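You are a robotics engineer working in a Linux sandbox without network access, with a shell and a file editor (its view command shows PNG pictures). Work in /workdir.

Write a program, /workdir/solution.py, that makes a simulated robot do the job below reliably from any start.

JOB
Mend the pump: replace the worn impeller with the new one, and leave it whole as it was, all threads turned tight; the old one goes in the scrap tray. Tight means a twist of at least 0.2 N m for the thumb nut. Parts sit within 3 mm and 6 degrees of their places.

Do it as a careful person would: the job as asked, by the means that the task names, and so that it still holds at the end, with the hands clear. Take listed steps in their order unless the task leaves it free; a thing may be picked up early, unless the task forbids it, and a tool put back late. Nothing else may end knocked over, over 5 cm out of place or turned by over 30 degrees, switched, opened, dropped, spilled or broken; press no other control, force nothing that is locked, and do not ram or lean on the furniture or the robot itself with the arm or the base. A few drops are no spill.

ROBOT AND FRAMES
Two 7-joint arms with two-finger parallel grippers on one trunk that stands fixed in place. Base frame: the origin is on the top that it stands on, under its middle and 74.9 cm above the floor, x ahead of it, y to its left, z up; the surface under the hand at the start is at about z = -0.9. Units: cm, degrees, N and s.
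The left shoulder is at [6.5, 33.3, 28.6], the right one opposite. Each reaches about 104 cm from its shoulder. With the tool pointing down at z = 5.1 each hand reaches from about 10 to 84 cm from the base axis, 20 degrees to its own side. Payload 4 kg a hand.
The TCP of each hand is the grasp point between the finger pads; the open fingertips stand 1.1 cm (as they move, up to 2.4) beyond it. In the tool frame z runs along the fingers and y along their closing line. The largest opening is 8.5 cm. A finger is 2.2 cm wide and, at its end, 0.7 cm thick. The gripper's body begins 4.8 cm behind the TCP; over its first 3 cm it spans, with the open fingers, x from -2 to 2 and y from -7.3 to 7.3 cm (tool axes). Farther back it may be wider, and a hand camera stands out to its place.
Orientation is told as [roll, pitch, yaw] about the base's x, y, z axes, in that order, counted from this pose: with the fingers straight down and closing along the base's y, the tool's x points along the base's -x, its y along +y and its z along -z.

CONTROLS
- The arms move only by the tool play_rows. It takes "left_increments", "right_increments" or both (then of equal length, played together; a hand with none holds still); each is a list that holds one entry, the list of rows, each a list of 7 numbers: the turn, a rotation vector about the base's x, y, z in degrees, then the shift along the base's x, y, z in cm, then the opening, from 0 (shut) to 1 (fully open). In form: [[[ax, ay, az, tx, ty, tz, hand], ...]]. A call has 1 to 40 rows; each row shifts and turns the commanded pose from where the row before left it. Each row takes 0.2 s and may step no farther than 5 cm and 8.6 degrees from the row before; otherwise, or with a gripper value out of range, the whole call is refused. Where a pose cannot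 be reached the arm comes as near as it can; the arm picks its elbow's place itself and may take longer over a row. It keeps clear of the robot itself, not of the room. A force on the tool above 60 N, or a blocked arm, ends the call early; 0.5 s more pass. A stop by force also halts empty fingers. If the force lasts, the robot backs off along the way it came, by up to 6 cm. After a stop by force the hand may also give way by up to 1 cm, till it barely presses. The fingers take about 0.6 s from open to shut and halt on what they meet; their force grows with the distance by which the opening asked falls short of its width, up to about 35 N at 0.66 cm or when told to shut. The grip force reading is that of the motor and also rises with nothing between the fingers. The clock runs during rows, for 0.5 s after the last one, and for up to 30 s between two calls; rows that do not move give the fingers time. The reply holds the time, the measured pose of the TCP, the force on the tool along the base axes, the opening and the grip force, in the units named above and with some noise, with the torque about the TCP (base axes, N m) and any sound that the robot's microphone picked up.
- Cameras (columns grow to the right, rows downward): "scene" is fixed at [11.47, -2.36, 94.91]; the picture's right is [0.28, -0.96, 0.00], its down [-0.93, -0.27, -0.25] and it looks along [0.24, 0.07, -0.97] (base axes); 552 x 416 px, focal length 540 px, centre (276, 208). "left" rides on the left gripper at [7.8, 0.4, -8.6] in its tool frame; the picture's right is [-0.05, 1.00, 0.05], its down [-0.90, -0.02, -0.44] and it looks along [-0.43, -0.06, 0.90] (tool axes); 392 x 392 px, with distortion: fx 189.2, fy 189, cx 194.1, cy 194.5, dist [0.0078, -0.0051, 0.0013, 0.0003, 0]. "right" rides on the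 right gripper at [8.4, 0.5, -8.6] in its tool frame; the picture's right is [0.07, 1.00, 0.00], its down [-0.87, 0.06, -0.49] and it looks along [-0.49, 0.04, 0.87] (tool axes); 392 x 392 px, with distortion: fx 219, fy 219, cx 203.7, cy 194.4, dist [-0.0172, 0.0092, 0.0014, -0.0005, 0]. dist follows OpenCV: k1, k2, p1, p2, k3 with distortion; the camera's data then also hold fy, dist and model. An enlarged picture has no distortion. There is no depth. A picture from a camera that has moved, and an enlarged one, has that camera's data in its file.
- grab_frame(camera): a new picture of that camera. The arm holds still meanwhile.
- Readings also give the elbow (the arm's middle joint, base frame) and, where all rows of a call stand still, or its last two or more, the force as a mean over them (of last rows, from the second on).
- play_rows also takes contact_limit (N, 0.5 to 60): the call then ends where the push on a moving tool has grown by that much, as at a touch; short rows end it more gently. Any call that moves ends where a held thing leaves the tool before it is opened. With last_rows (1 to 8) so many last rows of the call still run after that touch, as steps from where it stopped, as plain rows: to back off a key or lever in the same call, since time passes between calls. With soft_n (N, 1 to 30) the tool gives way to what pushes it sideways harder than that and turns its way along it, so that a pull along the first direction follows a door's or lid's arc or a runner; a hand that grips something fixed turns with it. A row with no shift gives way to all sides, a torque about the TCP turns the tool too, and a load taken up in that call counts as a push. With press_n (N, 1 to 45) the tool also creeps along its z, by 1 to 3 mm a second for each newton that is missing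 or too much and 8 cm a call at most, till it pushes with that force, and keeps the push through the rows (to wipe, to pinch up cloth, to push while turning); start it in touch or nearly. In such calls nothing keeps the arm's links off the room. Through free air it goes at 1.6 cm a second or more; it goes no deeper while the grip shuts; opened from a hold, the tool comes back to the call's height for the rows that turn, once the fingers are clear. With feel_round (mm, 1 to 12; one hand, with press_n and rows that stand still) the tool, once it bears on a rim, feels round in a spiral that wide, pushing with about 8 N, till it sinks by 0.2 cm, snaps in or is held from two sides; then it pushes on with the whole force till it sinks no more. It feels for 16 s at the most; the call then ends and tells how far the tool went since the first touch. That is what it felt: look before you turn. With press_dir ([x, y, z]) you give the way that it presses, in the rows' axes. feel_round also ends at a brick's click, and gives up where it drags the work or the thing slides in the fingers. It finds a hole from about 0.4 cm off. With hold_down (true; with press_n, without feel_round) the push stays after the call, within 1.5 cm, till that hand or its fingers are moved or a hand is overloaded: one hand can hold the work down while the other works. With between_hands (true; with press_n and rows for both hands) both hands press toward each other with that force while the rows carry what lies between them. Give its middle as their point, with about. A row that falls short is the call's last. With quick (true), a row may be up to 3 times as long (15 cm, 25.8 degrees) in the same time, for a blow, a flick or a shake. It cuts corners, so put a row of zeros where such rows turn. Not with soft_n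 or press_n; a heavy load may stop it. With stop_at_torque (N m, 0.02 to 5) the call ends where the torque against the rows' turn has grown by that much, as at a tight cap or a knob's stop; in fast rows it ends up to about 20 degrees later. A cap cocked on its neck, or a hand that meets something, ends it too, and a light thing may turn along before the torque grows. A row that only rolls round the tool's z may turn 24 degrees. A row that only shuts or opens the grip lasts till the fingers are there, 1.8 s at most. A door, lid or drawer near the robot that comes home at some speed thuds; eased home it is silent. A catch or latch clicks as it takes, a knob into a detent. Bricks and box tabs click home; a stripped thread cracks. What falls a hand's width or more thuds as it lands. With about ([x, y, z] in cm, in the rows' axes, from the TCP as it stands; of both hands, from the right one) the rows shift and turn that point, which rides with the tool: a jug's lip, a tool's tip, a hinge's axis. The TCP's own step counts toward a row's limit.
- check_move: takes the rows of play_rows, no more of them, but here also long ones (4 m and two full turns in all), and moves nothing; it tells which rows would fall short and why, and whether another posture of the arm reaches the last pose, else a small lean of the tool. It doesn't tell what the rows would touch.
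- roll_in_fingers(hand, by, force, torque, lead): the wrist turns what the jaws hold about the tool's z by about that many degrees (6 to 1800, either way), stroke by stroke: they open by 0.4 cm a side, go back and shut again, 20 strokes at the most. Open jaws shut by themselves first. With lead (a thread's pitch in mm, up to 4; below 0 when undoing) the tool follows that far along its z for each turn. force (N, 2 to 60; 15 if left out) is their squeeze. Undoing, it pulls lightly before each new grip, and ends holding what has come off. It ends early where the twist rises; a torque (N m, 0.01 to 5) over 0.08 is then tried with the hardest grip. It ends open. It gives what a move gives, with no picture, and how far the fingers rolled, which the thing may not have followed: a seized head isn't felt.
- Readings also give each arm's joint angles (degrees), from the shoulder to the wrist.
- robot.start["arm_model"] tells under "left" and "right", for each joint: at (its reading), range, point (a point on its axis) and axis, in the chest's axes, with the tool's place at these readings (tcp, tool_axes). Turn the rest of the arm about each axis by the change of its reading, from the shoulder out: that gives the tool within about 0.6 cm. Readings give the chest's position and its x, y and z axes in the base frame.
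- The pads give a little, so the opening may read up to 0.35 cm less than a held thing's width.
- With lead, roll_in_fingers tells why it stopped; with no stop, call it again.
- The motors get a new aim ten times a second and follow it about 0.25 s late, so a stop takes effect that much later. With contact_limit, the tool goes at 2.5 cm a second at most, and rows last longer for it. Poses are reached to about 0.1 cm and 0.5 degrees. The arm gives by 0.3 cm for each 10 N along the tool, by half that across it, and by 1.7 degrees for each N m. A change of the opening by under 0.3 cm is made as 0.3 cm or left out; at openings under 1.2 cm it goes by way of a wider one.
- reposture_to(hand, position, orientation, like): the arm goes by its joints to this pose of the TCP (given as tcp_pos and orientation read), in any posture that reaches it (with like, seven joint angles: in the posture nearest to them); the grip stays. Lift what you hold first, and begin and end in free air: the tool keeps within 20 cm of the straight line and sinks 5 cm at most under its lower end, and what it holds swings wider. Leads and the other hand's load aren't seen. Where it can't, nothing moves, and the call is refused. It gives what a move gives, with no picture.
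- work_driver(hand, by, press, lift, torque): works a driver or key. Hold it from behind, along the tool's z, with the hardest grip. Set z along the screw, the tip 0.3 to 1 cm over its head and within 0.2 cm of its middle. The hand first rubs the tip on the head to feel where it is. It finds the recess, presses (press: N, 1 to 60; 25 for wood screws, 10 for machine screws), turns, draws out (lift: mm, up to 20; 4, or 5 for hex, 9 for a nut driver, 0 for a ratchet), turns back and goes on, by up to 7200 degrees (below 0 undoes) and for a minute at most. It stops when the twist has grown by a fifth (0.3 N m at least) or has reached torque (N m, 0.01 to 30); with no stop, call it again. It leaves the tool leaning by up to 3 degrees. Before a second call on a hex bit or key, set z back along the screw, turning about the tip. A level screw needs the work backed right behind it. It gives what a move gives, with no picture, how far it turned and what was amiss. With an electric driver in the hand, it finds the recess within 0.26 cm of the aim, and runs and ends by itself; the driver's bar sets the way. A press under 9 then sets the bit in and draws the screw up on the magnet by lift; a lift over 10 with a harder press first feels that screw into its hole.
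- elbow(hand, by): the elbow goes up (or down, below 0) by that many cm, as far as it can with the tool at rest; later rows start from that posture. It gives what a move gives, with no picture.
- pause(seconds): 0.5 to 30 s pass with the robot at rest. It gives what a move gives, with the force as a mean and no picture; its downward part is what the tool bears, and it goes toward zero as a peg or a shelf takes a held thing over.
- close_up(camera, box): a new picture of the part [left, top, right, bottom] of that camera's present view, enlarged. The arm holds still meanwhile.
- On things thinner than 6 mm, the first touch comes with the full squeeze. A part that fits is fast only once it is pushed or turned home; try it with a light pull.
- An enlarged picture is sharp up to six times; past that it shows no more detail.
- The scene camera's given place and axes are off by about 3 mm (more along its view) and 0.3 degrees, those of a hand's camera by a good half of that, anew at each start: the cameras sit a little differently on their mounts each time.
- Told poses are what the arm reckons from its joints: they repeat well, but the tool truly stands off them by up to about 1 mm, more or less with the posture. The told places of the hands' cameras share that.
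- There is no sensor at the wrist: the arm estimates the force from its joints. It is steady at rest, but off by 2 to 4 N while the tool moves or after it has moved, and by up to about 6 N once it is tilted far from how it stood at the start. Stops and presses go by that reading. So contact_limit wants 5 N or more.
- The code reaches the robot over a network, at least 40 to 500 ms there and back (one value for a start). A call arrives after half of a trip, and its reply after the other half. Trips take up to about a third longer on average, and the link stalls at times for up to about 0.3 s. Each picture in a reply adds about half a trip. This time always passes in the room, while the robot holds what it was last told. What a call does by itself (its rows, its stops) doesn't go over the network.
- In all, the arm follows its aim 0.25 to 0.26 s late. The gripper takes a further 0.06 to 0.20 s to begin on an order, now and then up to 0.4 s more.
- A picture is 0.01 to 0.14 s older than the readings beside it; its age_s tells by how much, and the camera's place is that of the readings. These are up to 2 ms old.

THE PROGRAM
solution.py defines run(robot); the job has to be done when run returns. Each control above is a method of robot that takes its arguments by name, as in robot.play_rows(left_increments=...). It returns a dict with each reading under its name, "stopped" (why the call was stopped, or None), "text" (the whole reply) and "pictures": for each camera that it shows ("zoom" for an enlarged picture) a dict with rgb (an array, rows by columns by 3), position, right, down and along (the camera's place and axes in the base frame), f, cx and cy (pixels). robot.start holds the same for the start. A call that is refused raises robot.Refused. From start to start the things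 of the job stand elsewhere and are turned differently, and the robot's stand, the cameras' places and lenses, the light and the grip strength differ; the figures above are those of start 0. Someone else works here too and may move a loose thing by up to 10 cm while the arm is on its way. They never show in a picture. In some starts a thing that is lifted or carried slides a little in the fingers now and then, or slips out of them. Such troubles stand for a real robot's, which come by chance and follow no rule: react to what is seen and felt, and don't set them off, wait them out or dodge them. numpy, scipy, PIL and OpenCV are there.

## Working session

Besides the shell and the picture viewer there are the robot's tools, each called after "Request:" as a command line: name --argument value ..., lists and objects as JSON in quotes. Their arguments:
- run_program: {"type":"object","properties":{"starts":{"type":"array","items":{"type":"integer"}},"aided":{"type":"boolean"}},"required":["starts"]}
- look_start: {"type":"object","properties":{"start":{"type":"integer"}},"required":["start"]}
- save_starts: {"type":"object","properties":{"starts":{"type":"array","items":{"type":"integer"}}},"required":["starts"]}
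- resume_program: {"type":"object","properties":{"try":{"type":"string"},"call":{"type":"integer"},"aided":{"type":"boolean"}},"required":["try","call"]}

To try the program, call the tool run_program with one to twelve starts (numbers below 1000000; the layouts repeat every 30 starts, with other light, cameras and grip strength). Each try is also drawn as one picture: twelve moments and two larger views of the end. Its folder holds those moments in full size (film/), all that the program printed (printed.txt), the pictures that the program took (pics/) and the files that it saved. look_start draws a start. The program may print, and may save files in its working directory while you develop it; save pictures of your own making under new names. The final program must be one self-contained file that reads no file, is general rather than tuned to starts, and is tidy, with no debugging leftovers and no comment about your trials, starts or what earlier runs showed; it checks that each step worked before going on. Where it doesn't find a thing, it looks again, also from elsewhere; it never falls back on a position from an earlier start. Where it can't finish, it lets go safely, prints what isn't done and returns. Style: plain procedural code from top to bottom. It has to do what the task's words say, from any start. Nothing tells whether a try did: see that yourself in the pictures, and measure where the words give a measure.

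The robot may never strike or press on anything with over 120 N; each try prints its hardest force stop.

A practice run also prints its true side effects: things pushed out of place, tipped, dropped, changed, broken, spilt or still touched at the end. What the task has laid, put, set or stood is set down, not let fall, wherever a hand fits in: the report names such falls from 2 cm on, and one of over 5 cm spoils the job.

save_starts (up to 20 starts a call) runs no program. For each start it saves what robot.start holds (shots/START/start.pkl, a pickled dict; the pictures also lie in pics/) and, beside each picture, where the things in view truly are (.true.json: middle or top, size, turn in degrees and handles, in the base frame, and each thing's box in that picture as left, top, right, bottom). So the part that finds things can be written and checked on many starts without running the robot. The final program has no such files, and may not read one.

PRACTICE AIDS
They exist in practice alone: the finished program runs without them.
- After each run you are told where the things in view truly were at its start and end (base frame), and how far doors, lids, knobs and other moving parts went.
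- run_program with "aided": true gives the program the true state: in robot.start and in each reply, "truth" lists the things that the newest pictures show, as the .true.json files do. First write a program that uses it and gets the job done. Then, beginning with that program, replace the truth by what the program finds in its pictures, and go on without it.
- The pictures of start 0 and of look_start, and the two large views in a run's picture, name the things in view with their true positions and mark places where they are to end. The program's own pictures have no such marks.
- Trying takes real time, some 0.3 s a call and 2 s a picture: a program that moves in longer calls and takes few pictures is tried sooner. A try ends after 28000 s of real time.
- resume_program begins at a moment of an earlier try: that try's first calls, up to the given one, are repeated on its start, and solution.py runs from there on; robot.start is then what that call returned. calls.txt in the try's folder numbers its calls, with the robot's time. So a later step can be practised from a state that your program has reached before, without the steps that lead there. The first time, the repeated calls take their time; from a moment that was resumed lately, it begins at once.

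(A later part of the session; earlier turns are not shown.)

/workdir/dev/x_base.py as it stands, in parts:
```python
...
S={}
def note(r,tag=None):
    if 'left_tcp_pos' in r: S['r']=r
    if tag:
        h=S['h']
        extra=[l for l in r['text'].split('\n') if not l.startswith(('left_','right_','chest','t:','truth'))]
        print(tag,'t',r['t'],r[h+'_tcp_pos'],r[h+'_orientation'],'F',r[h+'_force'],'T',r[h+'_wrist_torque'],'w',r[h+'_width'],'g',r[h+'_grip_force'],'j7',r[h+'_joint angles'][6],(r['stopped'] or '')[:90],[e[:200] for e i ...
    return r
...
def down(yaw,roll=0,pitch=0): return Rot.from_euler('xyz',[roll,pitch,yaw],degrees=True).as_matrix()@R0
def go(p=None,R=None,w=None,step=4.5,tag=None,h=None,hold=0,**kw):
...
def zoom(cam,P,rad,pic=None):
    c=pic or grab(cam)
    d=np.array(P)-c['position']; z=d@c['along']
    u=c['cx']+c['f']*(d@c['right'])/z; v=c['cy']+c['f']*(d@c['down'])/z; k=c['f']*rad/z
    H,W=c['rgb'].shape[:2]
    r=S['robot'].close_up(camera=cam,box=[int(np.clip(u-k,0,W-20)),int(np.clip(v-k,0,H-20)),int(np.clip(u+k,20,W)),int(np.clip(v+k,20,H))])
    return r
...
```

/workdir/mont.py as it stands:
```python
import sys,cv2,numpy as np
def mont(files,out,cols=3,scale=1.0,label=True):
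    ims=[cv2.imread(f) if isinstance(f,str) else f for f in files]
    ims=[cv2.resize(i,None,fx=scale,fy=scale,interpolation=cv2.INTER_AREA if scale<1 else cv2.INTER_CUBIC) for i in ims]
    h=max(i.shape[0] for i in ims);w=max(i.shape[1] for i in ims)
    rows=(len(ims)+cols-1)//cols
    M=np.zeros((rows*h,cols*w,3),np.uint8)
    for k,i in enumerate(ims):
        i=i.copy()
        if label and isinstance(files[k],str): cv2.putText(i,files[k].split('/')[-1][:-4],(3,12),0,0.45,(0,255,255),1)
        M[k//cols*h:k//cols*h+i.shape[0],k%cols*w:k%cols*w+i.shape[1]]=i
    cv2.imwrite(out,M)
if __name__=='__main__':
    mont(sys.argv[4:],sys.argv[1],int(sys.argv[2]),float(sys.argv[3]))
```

```bash
cd /workdir
cat > dev/util.py <<'E'
import json,cv2,numpy as np,glob
def load(run,n):
    f=glob.glob(f'/workdir/runs/{run:03d}_*/pics/{n:03d}_*.png')[0]
    return loadf(f)
def loadf(f):
    v=json.load(open(f[:-4]+'.json'))
    for k in ('position','right','down','along'): v[k]=np.array(v[k],float)
    v['rgb']=cv2.imread(f)[:,:,::-1].copy()
    return v
E
cat > dev/dims.py <<'E'
import sys; sys.path.insert(0,'/workdir/dev'); sys.path.insert(0,'/workdir')
from util import *
from scipy.optimize import minimize
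from scipy.ndimage import map_coordinates, maximum_filter
def field(v,sig=1.0):
    im=cv2.GaussianBlur(np.sqrt(v['rgb'].astype(np.float32)+10),(0,0),sig)
    gx=cv2.Sobel(im,cv2.CV_32F,1,0)/8; gy=cv2.Sobel(im,cv2.CV_32F,0,1)/8
    a,b,c=(gx*gx).sum(2),(gx*gy).sum(2),(gy*gy).sum(2)
    n=cv2.GaussianBlur(a+c,(0,0),3*sig)*2+(0.06/sig)**2
    return (a-c)/n,2*b/n
def proj(v,P,off):
    M=np.array([v['right'],v['down'],v['along']])
    q=(P-v['position'])@M.T-off
    return np.stack([v['cx']+v['f']*q[...,0]/q[...,2],v['cy']+v['f']*q[...,1]/q[...,2]],-1)-0.5
th=np.linspace(0,2*np.pi,120,endpoint=False)
def circ(v,F,c,r,z,off,half=None):
    t=th
    if half is not None:
        d=v['position'][:2]-c[:2]; t=np.arctan2(d[1],d[0])+(0 if half>0 else np.pi)+np.linspace(-1.1,1.1,50)
    r=np.asarray(r,float)[...,None]; z=np.asarray(z,float)[...,None]
    f=lambda t: proj(v,np.stack([c[0]+r*np.cos(t),c[1]+r*np.sin(t),z+0*t],-1),off)
    p=f(t); d=f(t+0.01)-p; an=2*np.arctan2(d[...,1],d[...,0])
    g=[map_coordinates(x,[p[...,1],p[...,0]],order=1) for x in F]
    return -(g[0]*np.cos(an)+g[1]*np.sin(an)).mean(-1)
def calib(vs,x0):
    x=np.array(x0,float)
    for sig in (4,2,1):
        Fs=[field(v,sig) for v in vs]
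        def cost(x):
            return -sum(circ(v,F,x[:2],x[4+2*k],x[5+2*k],np.array([x[2],x[3]*0.9,x[3]*0.44])) for v,F in zip(vs,Fs) for k in range((len(x)-4)//2))
        r=minimize(cost,x,method='Nelder-Mead',options=dict(initial_simplex=np.vstack([x,x+np.eye(len(x))*0.03*sig]),maxfev=3000,xatol=1e-3)); x=r.x
    return x,r.fun
def peaks(vs,c,off,rr,zz,half=None,top=10):
    R,Z=np.meshgrid(np.arange(*rr,0.01),np.arange(*zz,0.01))
    s=sum(circ(v,field(v),np.array(c),R,Z,off,half) for v in vs)/len(vs)
    m=(s==maximum_filter(s,9))&(s>0.15)
    o=sorted(zip(s[m],R[m],Z[m]),reverse=True)[:top]
    print('  '.join('r%.2f z%.2f (%.2f)'%(b,c,a) for a,b,c in o))
if __name__=='__main__':
    vs=[load(9,n) for n in (159,162,165)]
    x,f=calib(vs,[33.1,5.8,0,0,3.93,7.2]); print(x.round(3),f)
    c=x[:2]; off=np.array([x[2],x[3]*.9,x[3]*.44])
    print('ring'); peaks(vs,c,off,(1.5,4.2),(6.3,9.3))
    print('cap'); vs=[load(10,n) for n in (191,195,198)]; peaks(vs,c,off,(0.4,1.2),(7.8,10)); peaks(vs,c,off,(2,4.2),(5.2,8))
    print('worn'); vs=[load(10,n) for n in (225,228,231)]; peaks(vs,c,off,(0.15,1.2),(7.5,9.3))
    print('cover'); peaks([load(9,142),load(9,146)],c,off,(0.8,4.2),(7.3,13.8))
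E
time python3 dev/dims.py
```

```text
[33.108  5.704  0.199 -0.13   4.114  7.305] -4.124456588793427
ring
r1.92 z8.51 (1.46)  r4.11 z7.31 (1.37)  r2.34 z8.38 (0.75)  r1.68 z7.87 (0.66)  r2.22 z8.03 (0.65)  r2.36 z7.84 (0.60)  r1.56 z9.07 (0.56)  r1.89 z7.18 (0.52)  r2.03 z8.86 (0.51)  r2.65 z9.24 (0.50)
cap
r0.93 z9.09 (0.83)  r0.77 z9.36 (0.61)  r0.97 z7.80 (0.41)  r0.70 z9.21 (0.40)  r1.08 z9.40 (0.25)  r0.50 z9.79 (0.23)  r0.92 z9.66 (0.23)  r0.48 z8.78 (0.22)  r0.40 z9.94 (0.22)  r0.65 z8.51 (0.21)
r3.60 z7.05 (0.80)  r3.47 z6.93 (0.74)  r3.53 z6.81 (0.68)  r2.62 z5.60 (0.64)  r4.10 z6.98 (0.64)  r3.44 z7.29 (0.46)  r3.22 z7.60 (0.41)  r3.71 z7.55 (0.39)  r4.00 z6.46 (0.38)  r3.95 z6.53 (0.37)
worn
r0.37 z8.37 (0.72)  r0.93 z7.59 (0.60)  r0.89 z7.50 (0.59)  r0.30 z8.53 (0.48)  r0.57 z7.94 (0.38)  r0.44 z7.66 (0.35)  r0.39 z7.54 (0.33)  r0.77 z7.89 (0.26)  r0.62 z8.86 (0.26)  r1.12 z8.05 (0.23)
cover
r1.09 z13.34 (0.81)  r1.03 z13.25 (0.65)  r1.54 z13.22 (0.59)  r1.47 z13.35 (0.55)  r1.25 z13.60 (0.53)  r4.16 z7.44 (0.52)  r4.18 z7.65 (0.48)  r2.73 z9.77 (0.46)  r2.85 z10.11 (0.46)  r4.13 z7.81 (0.44)
real	0m23.462s
user	0m17.441s
sys	0m5.896s
```

```bash
cd /workdir && grep -n " 44[0-3]\." runs/011_start0/calls.txt | tr '\n' ';'; cat > dev/x1.py <<'E'
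def run(robot):
    S['robot']=robot; S['h']='left'; note(robot.pause(seconds=0.5)); S['wleft']=8.5
    Z=np.array([0,0,1.])
    def el(h,t): r=S['r']; print(t,np.round(r[h+'_elbow']).astype(int),int(r[h+'_joint angles'][6]),end='|')
    go([40,16,42],down(0))
    S['h']=h='right'
    def fine(p,R=None):
        for k in range(2): r=go(p,R,hold=1)
        return r
    for name,P,z,w,rad,y in (('cover',[20,4.1,0],5.1,5,9,-98),('nut',[22,-4.9,0],2.3,4,3,-90),('ring',[26.1,22.8,0],2.4,6,6,-90),('cap',[16.9,19.3,0],2.2,3.2,3,-90)):
        P=np.array(P)
        go(P+[0,0,20],down(y),w=w); zoom(h,P,rad); go(P+[5,0,z+6]); zoom(h,P,rad); go(P+[-5,0,z+6]); zoom(h,P,rad); go(P+[0,7,z+6]); zoom(h,P,rad)
        fine(P+(z+4)*Z); zoom(h,P,rad); go(P+z*Z,step=0.4,contact_limit=8); go(w=0,hold=2); zoom(h,P,rad); go(P+22*Z)
        go([35,8,25],down(-90)); Rh=Rot.from_euler('x',90,degrees=True).as_matrix()@down(-90)
        go([35,12,25],Rh); zoom('left',[35,14,25],rad)
        if name=='nut':
            go([40,0,50],h='left'); zoom('left',[35,0,25],16); go(R=Rot.from_euler('x',90,degrees=True).as_matrix()@down(-180)); zoom('left',[35,0,25],16); go(R=Rh); go([40,16,42],h='left')
        go([35,12,32],Rot.from_euler('x',120,degrees=True).as_matrix()@down(-90)); zoom('left',[35,14,33],rad)
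        go([35,8,25],down(-90)); go(P+22*Z,down(y)); go(P+(z+1)*Z); go(P+(z-0.5)*Z,step=0.2,contact_limit=6); go(w=w,hold=2); go(P+20*Z)
    go([30,28,58],down(90),h='left',tag=None); el('left','idle')
    for P in ([30,-5,20],[55,5,30]):
        print()
        go(P,down(-120))
        for y in (-120,-60,-180,-60,-180,-120,0,-120,0,-120,-240,-120): go(P,down(y)); el(h,y)
E
cat dev/x_base.py dev/x1.py > solution.py
```

```text
219:219 441.1 s play_rows;220:220 442.5 s play_rows;221:221 442.6 s grab_frame;222:222 442.7 s close_up;
```

Request:
resume_program --try "011_start0" --call 222 --aided true

```text
start 0: the program ran to its end; ended at 699 s after 176 calls; force stops 0; side effects: none; picture: runs/015_start0/film.png
truly, at the start (base frame, cm): impeller middle [37.4, 15.0, 0.2], turned 132.0 degrees; inlet ring middle [33.1, 5.8, 7.9], turned -98.0 degrees; pump cover middle [33.1, 5.8, 10.6], turned -98.0 degrees; retaining cap middle [33.1, 5.8, 8.9], turned -98.0 degrees; thumb nut middle [34.0, 12.1, 9.1], turned -164.0 degrees; thumb nut middle [32.2, -0.5, 9.1], turned -168.0 degrees; worn impeller middle [33.1, 5.8, 6.9], turned -98.0 degrees; scrap top [38.2, -11.3, -0.5], turned 29.0 degrees; scrap tray middle [38.2, -11.3, 0.5], turned 29.0 degrees; travel wash tube middle [60.2, -28.5, 6.1], turned 70.0 degrees; leaflet middle [64.8, 5.7, 11.5], turned -81.0 degrees
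truly, at the end (base frame, cm): impeller middle [37.4, 15.0, 0.2], turned 132.0 degrees; inlet ring middle [26.0, 22.8, 0.1], turned -60.0 degrees; pump cover middle [20.0, 4.1, 1.9], turned -8.0 degrees; retaining cap middle [26.8, -6.7, -0.2], turned 92.0 degrees; thumb nut middle [22.0, 14.0, -0.2], turned 146.0 degrees; thumb nut middle [21.9, -4.8, -0.2], turned 113.0 degrees; worn impeller middle [38.2, -11.2, 0.6], turned -98.0 degrees; scrap top [38.3, -11.3, -0.5], turned 29.0 degrees; leaflet middle [64.8, 5.7, 11.5], turned -81.0 degrees; scrap tray middle [38.3, -11.3, 0.5], turned 29.0 degrees; travel wash tube middle [60.2, -28.5, 6.1], turned 70.0 degrees; brush heads box middle [48.6, 41.2, 4.6], turned -144.0 degrees
idle [ 5 34 71] 93|
-120 [ 1 -9 63] 52|-60 [  4 -14  66] 101|-180 [-1 -4 58] 3|-60 [  4 -14  66] 101|-180 [-1 -3 58] 3|-120 [  1 -10  63] 52|0 [  7 -18  68] 153|-120 [  1 -10  63] 52|0 [  7 -18  68] 152|-120 [  1 -10  63] 51|-240 [-1  1 52] -46|-120 [  2 -10  64] 51|
-120 [26 -5 53] 40|-60 [26 -6 54] 99|-180 [26 -5 52] -18|-60 [27 -6 54] 99|-180 [26 -5 52] -17|-120 [26 -5 53] 41|0 [27 -8 55] 156|-120 [27 -6 53] 40|0 [27 -7 55] 157|-120 [26 -6 53] 40|-240 [27 -4 51] -77|-120 [26 -6 53] 40|
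```

```bash
cd /workdir; python3 - <<'E'
import glob,json
from mont import mont
fs=sorted(glob.glob('runs/015_start0/pics/*zoom.png'))[1:]
print([f.split('/')[-1][:3] for f in fs])
side=[f for f in fs if json.load(open(f[:-3]+'json'))['position'][2]>45]
mont(side,'v.png',5,1.0)
E
```

```text
['260', '263', '266', '269', '273', '277', '282', '285', '295', '298', '301', '304', '308', '312', '318', '321', '324', '329', '339', '342', '345', '348', '352', '356', '361', '364', '374', '377', '380', '383', '387', '391', '396', '399']
```

View /workdir/v.png

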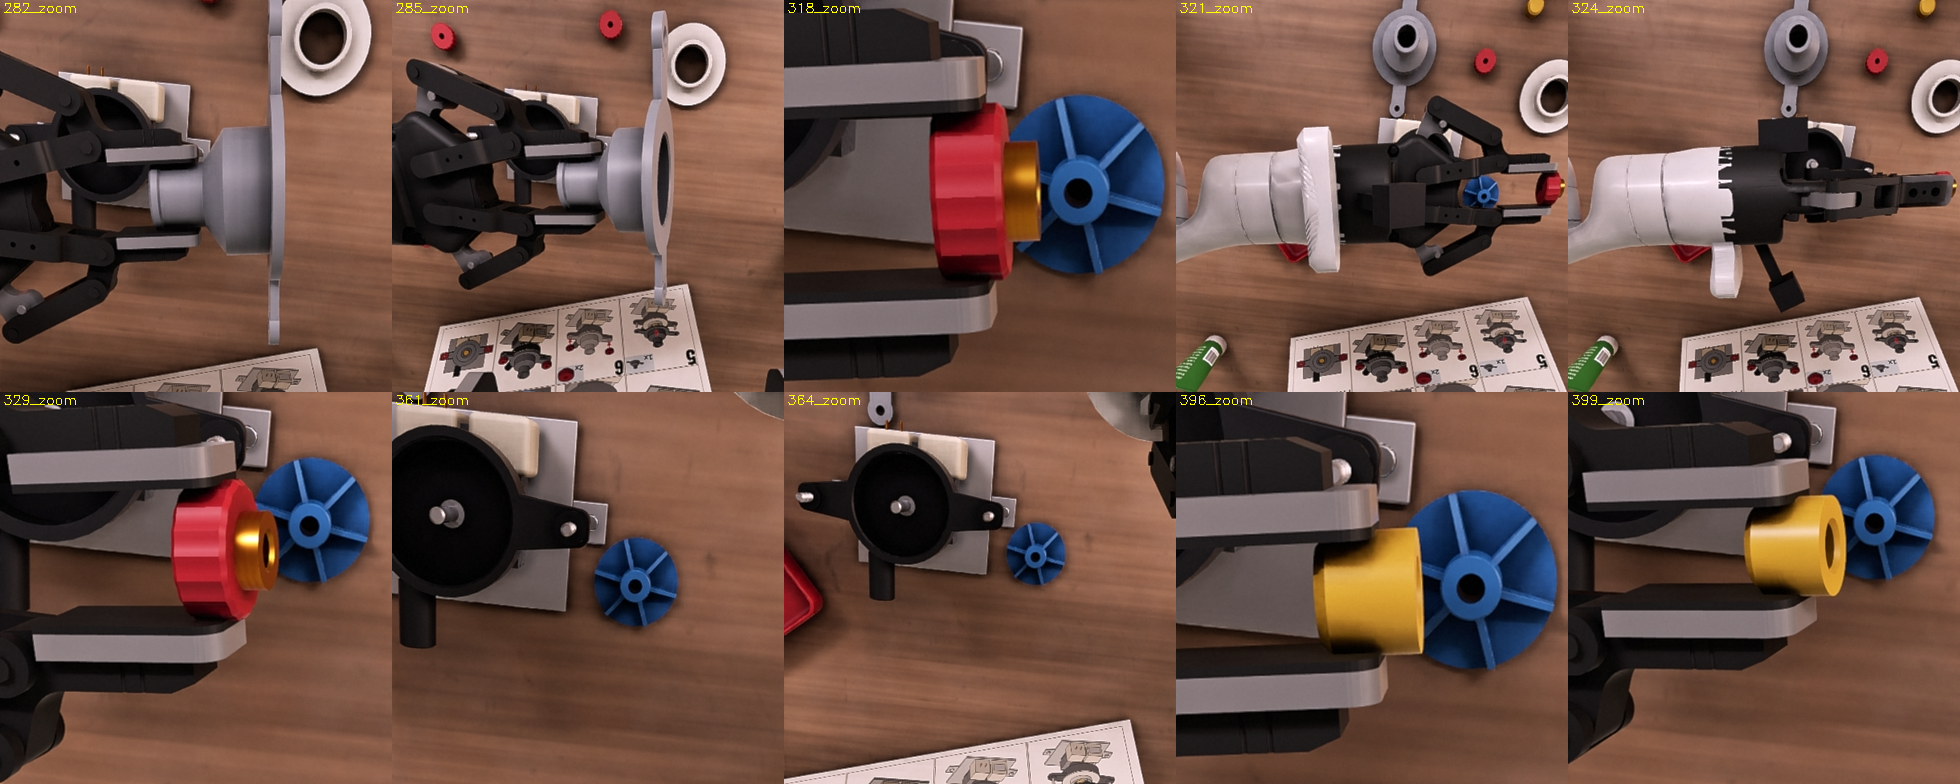

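```bash
cd /workdir && cat > t.py <<'E'
import sys; sys.path.insert(0,'dev')
from dims import *
# rectified side views, tool frame: horizontal = tool z, vertical = world x offset
out=[]
for n,y0,zr,xr,k in ((321,0,(-24,4),(-13,13),22),(324,0,(-24,4),(-13,13),22),(282,12,(-6,8),(-8,8),35.75)):
    v=load(15,n)
    Zt,X=np.meshgrid(np.arange(*zr,1/k),np.arange(*xr,1/k))
    p=proj(v,np.stack([35+X,y0+Zt,25+0*X],-1),np.array([0.15,0,0])).astype(np.float32)
    im=cv2.remap(v['rgb'][:,:,::-1],p[...,0],p[...,1],cv2.INTER_CUBIC); im=(255*(im/255.)**0.6).astype(np.uint8)
    for z in range(zr[0],zr[1],2): cv2.line(im,(int((z-zr[0])*k),0),(int((z-zr[0])*k),999),(0,200,0),1); cv2.putText(im,str(z),(int((z-zr[0])*k)+1,10),0,0.35,(0,255,255))
    for x in range(-12,13,2): cv2.line(im,(0,int((x-xr[0])*k)),(999,int((x-xr[0])*k)),(0,200,0),1); cv2.putText(im,str(x),(1,int((x-xr[0])*k)),0,0.35,(0,255,255))
    out.append(im[:570])
cv2.imwrite('v.png',np.hstack(out))
# right camera offset + ring outer circle from translated views
def cal(vs,x0):
    x=np.array(x0,float)
    for sig in (4,2,1):
        Fs=[field(v,sig) for v in vs]
        cost=lambda x:-sum(circ(v,F,x[:2],x[2],x[3],np.zeros(3)) for v,F in zip(vs,Fs))
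        x=minimize(cost,x,method='Nelder-Mead',options=dict(initial_simplex=np.vstack([x,x+np.eye(len(x))*0.03*sig]),xatol=1e-3)).x
    print(x.round(3),cost(x)); return x
o=np.zeros(3)
print('cover'); vs=[load(15,n) for n in (260,263,269,273,277)]; x=cal(vs,[20,4.1,1.05,4.8]); peaks(vs,x[:2],o,(0.8,1.8),(3.8,5.2)); peaks(vs,x[:2],o,(1.2,3.2),(-0.8,3.3),half=1); peaks(vs,x[:2],o,(3.6,4.3),(-1.3,0))
print('nut'); vs=[load(15,n) for n in (295,298,304,308,312)]; x=cal(vs,[22,-4.9,1.2,0.5]); peaks(vs,x[:2],o,(0.15,1.4),(-1,1)); peaks(vs,x[:2],o,(0.15,1.4),(-1,1),half=1);peaks(vs,x[:2],o,(0.15,1.4),(-1,1),half=-1)
E
python3 t.py; python3 mont.py v2.png 6 0.6 runs/015_start0/pics/{339,342,345,348,352,356,374,377,380,383,387,391}_zoom.png
```

```text
cover
[19.85   3.807  1.053  4.544] -6.966064799547119
r1.05 z4.55 (1.39)  r1.43 z4.55 (0.78)  r1.51 z4.44 (0.72)  r1.18 z4.81 (0.45)  r1.35 z4.18 (0.45)  r0.89 z4.27 (0.44)  r1.22 z3.91 (0.35)  r1.13 z3.98 (0.34)  r0.87 z5.05 (0.21)
r2.72 z1.27 (1.40)  r1.40 z2.19 (1.09)  r2.73 z-0.65 (0.57)  r3.01 z-0.56 (0.46)  r3.14 z0.04 (0.44)  r3.17 z0.42 (0.41)  r2.81 z-0.05 (0.40)  r2.83 z0.18 (0.39)  r2.53 z-0.55 (0.39)  r3.19 z0.88 (0.38)
r3.93 z-0.71 (0.93)  r4.14 z-1.19 (0.31)  r3.64 z-0.05 (0.31)
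nut
[21.842 -5.161  1.239  0.291] -3.5749707972404403
r0.30 z0.39 (0.96)  r1.24 z0.29 (0.71)  r1.16 z0.41 (0.63)  r1.25 z-0.53 (0.38)  r1.18 z-1.00 (0.21)  r1.09 z-0.88 (0.21)  r1.31 z-0.76 (0.19)  r1.32 z-0.10 (0.18)  r1.07 z-0.04 (0.18)  r0.84 z-0.21 (0.18)
r0.30 z0.39 (1.00)  r1.24 z0.29 (0.76)  r1.23 z-0.57 (0.72)  r1.15 z0.40 (0.61)  r1.06 z0.07 (0.43)  r1.02 z-0.13 (0.40)  r0.86 z-0.18 (0.37)  r1.34 z0.72 (0.36)  r1.14 z-0.96 (0.36)  r0.97 z-0.91 (0.32)
r0.28 z0.42 (1.02)  r1.20 z0.35 (0.85)  r0.15 z-0.10 (0.27)  r0.24 z-0.49 (0.23)  r0.15 z-0.36 (0.21)  r0.15 z0.87 (0.21)  r0.17 z0.78 (0.19)  r0.65 z-0.18 (0.16)  r1.39 z-0.29 (0.16)  r0.67 z0.93 (0.15)
```

View /workdir/v.png

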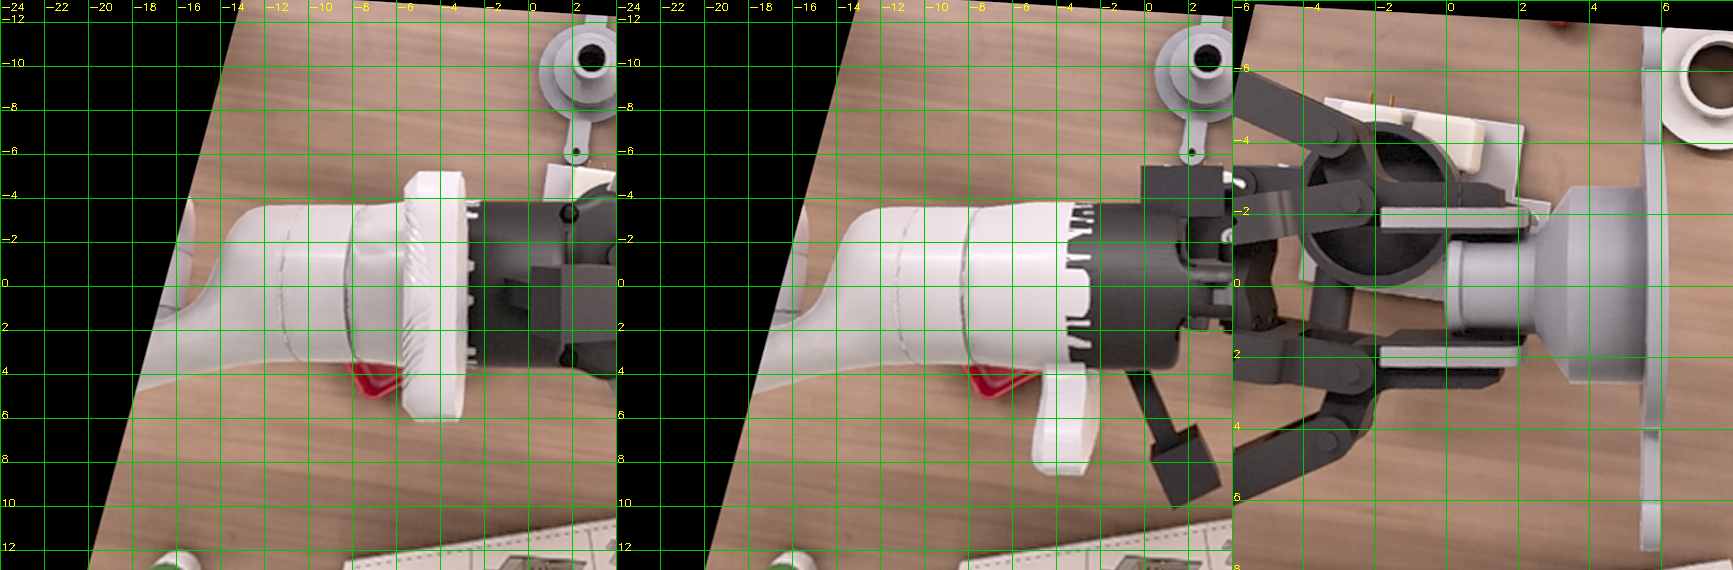

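```bash
cd /workdir
cat > t.py <<'E'
import sys; sys.path.insert(0,'dev')
from dims import *
vs=[load(9,n) for n in (159,162,165)]
x=np.array([33.1,5.7,0.2,0.1,7.6])
for sig in (4,2,1):
    Fs=[field(v,sig) for v in vs]
    cost=lambda x:-sum(circ(v,F,x[:2],3.93,x[4],np.array([x[2],x[3]*.9,x[3]*.44])) for v,F in zip(vs,Fs))
    x=minimize(cost,x,method='Nelder-Mead',options=dict(initial_simplex=np.vstack([x,x+np.eye(len(x))*0.03*sig]),xatol=1e-3)).x
print(x.round(3),cost(x))
dz=7.8-x[4]
c=x[:2]; off=np.array([x[2],x[3]*.9,x[3]*.44])+dz*np.array([-0.05,0.44,-0.9]); print(off)
print('ring'); peaks(vs,c,off,(1.5,2.6),(6.6,9.3),half=1); peaks(vs,c,off,(1.5,2.6),(6.6,9.3),half=-1); peaks(vs,c,off,(3.5,4.2),(7,8.2),half=1,top=4)
print('cap'); vs=[load(10,n) for n in (191,195,198,203)]; peaks(vs,c,off,(0.4,1.2),(7.8,10),half=1,top=4); peaks(vs[:3],c,off,(2,4.2),(5.2,8),top=6)
print('worn'); vs=[load(10,n) for n in (225,228,231)]+[load(11,241)]; peaks(vs,c,off,(0.15,1.2),(7.5,9.3),top=6)
print('imp'); vs=[load(11,265),load(11,271)]
x=np.array([37.4,15])
for sig in (4,2,1):
    Fs=[field(v,sig) for v in vs]
    cost=lambda x:-sum(circ(v,F,x[:2],0.37,1.33,off) for v,F in zip(vs,Fs))
    x=minimize(cost,x,method='Nelder-Mead',options=dict(initial_simplex=np.vstack([x,x+np.eye(len(x))*0.03*sig]),xatol=1e-3)).x
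print(x); peaks(vs,x,off,(0.2,1.1),(0.8,1.6),top=4); peaks(vs,x,off,(2.2,2.8),(-1.2,0),top=4)
# rectified top views
out=[]
for v,cc,z,yaw,R in ((load(11,265),x,0.1,132,3),(load(11,256),c,9.3,-98,8),(load(15,260),[19.85,3.807],-0.63,-8,8),(load(11,262),c,-0.6,-98,10),(load(11,256),c,4.0,-98,10)):
    g=np.linspace(-R,R,384); X,Y=np.meshgrid(g,-g); a=np.radians(yaw)
    p=proj(v,np.stack([cc[0]+X*np.cos(a)-Y*np.sin(a),cc[1]+X*np.sin(a)+Y*np.cos(a),z+0*X],-1),off*(z!=-0.63)).astype(np.float32)
    im=cv2.remap(v['rgb'][:,:,::-1],p[...,0],p[...,1],cv2.INTER_CUBIC)
    for t in range(-10,11,1 if R<5 else 2):
        q=int((t+R)/2/R*383); im[np.clip(q,0,383),::3]=(0,255,0); im[::3,np.clip(q,0,383)]=(0,255,0)
    out.append(im)
cv2.imwrite('v.png',np.hstack(out))
E
python3 t.py
```

```text
[33.108  5.705  0.197  0.224  7.994] -4.108405207715285
[0.20625974 0.11603606 0.27262293]
ring
r1.82 z8.93 (1.54)  r2.27 z8.95 (0.93)  r2.25 z7.94 (0.52)  r2.03 z6.60 (0.49)  r2.38 z7.70 (0.49)  r2.40 z7.82 (0.49)  r2.35 z7.57 (0.49)  r2.02 z7.78 (0.39)  r1.99 z7.65 (0.39)  r2.57 z8.85 (0.36)
r1.83 z8.95 (1.48)  r2.59 z7.81 (0.68)  r1.50 z8.49 (0.60)  r2.25 z8.80 (0.43)  r2.20 z8.88 (0.43)  r2.37 z7.16 (0.43)  r1.76 z7.81 (0.36)  r1.80 z7.70 (0.36)  r2.59 z8.81 (0.27)
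r3.90 z7.55 (1.30)  r4.20 z7.00 (0.22)  r3.50 z8.19 (0.17)  r4.20 z7.35 (0.15)
cap
r0.85 z8.00 (0.71)  r0.81 z9.24 (0.67)  r0.69 z9.67 (0.63)  r0.90 z9.53 (0.61)
r3.44 z7.56 (0.80)  r3.31 z7.45 (0.73)  r3.37 z7.33 (0.67)  r3.92 z7.49 (0.64)  r2.50 z6.17 (0.64)  r3.28 z7.80 (0.46)
worn
r0.34 z8.78 (0.60)  r0.89 z8.08 (0.53)  r0.28 z8.96 (0.39)  r0.25 z8.89 (0.38)  r0.24 z7.70 (0.37)  r0.31 z7.84 (0.31)
imp
[37.46056467 14.93351099]
r0.40 z1.27 (0.90)  r0.88 z1.18 (0.81)  r0.69 z0.80 (0.26)  r1.05 z1.56 (0.17)
r2.52 z-0.69 (0.63)  r2.57 z-0.77 (0.59)  r2.77 z-0.75 (0.23)  r2.78 z-0.48 (0.22)
```

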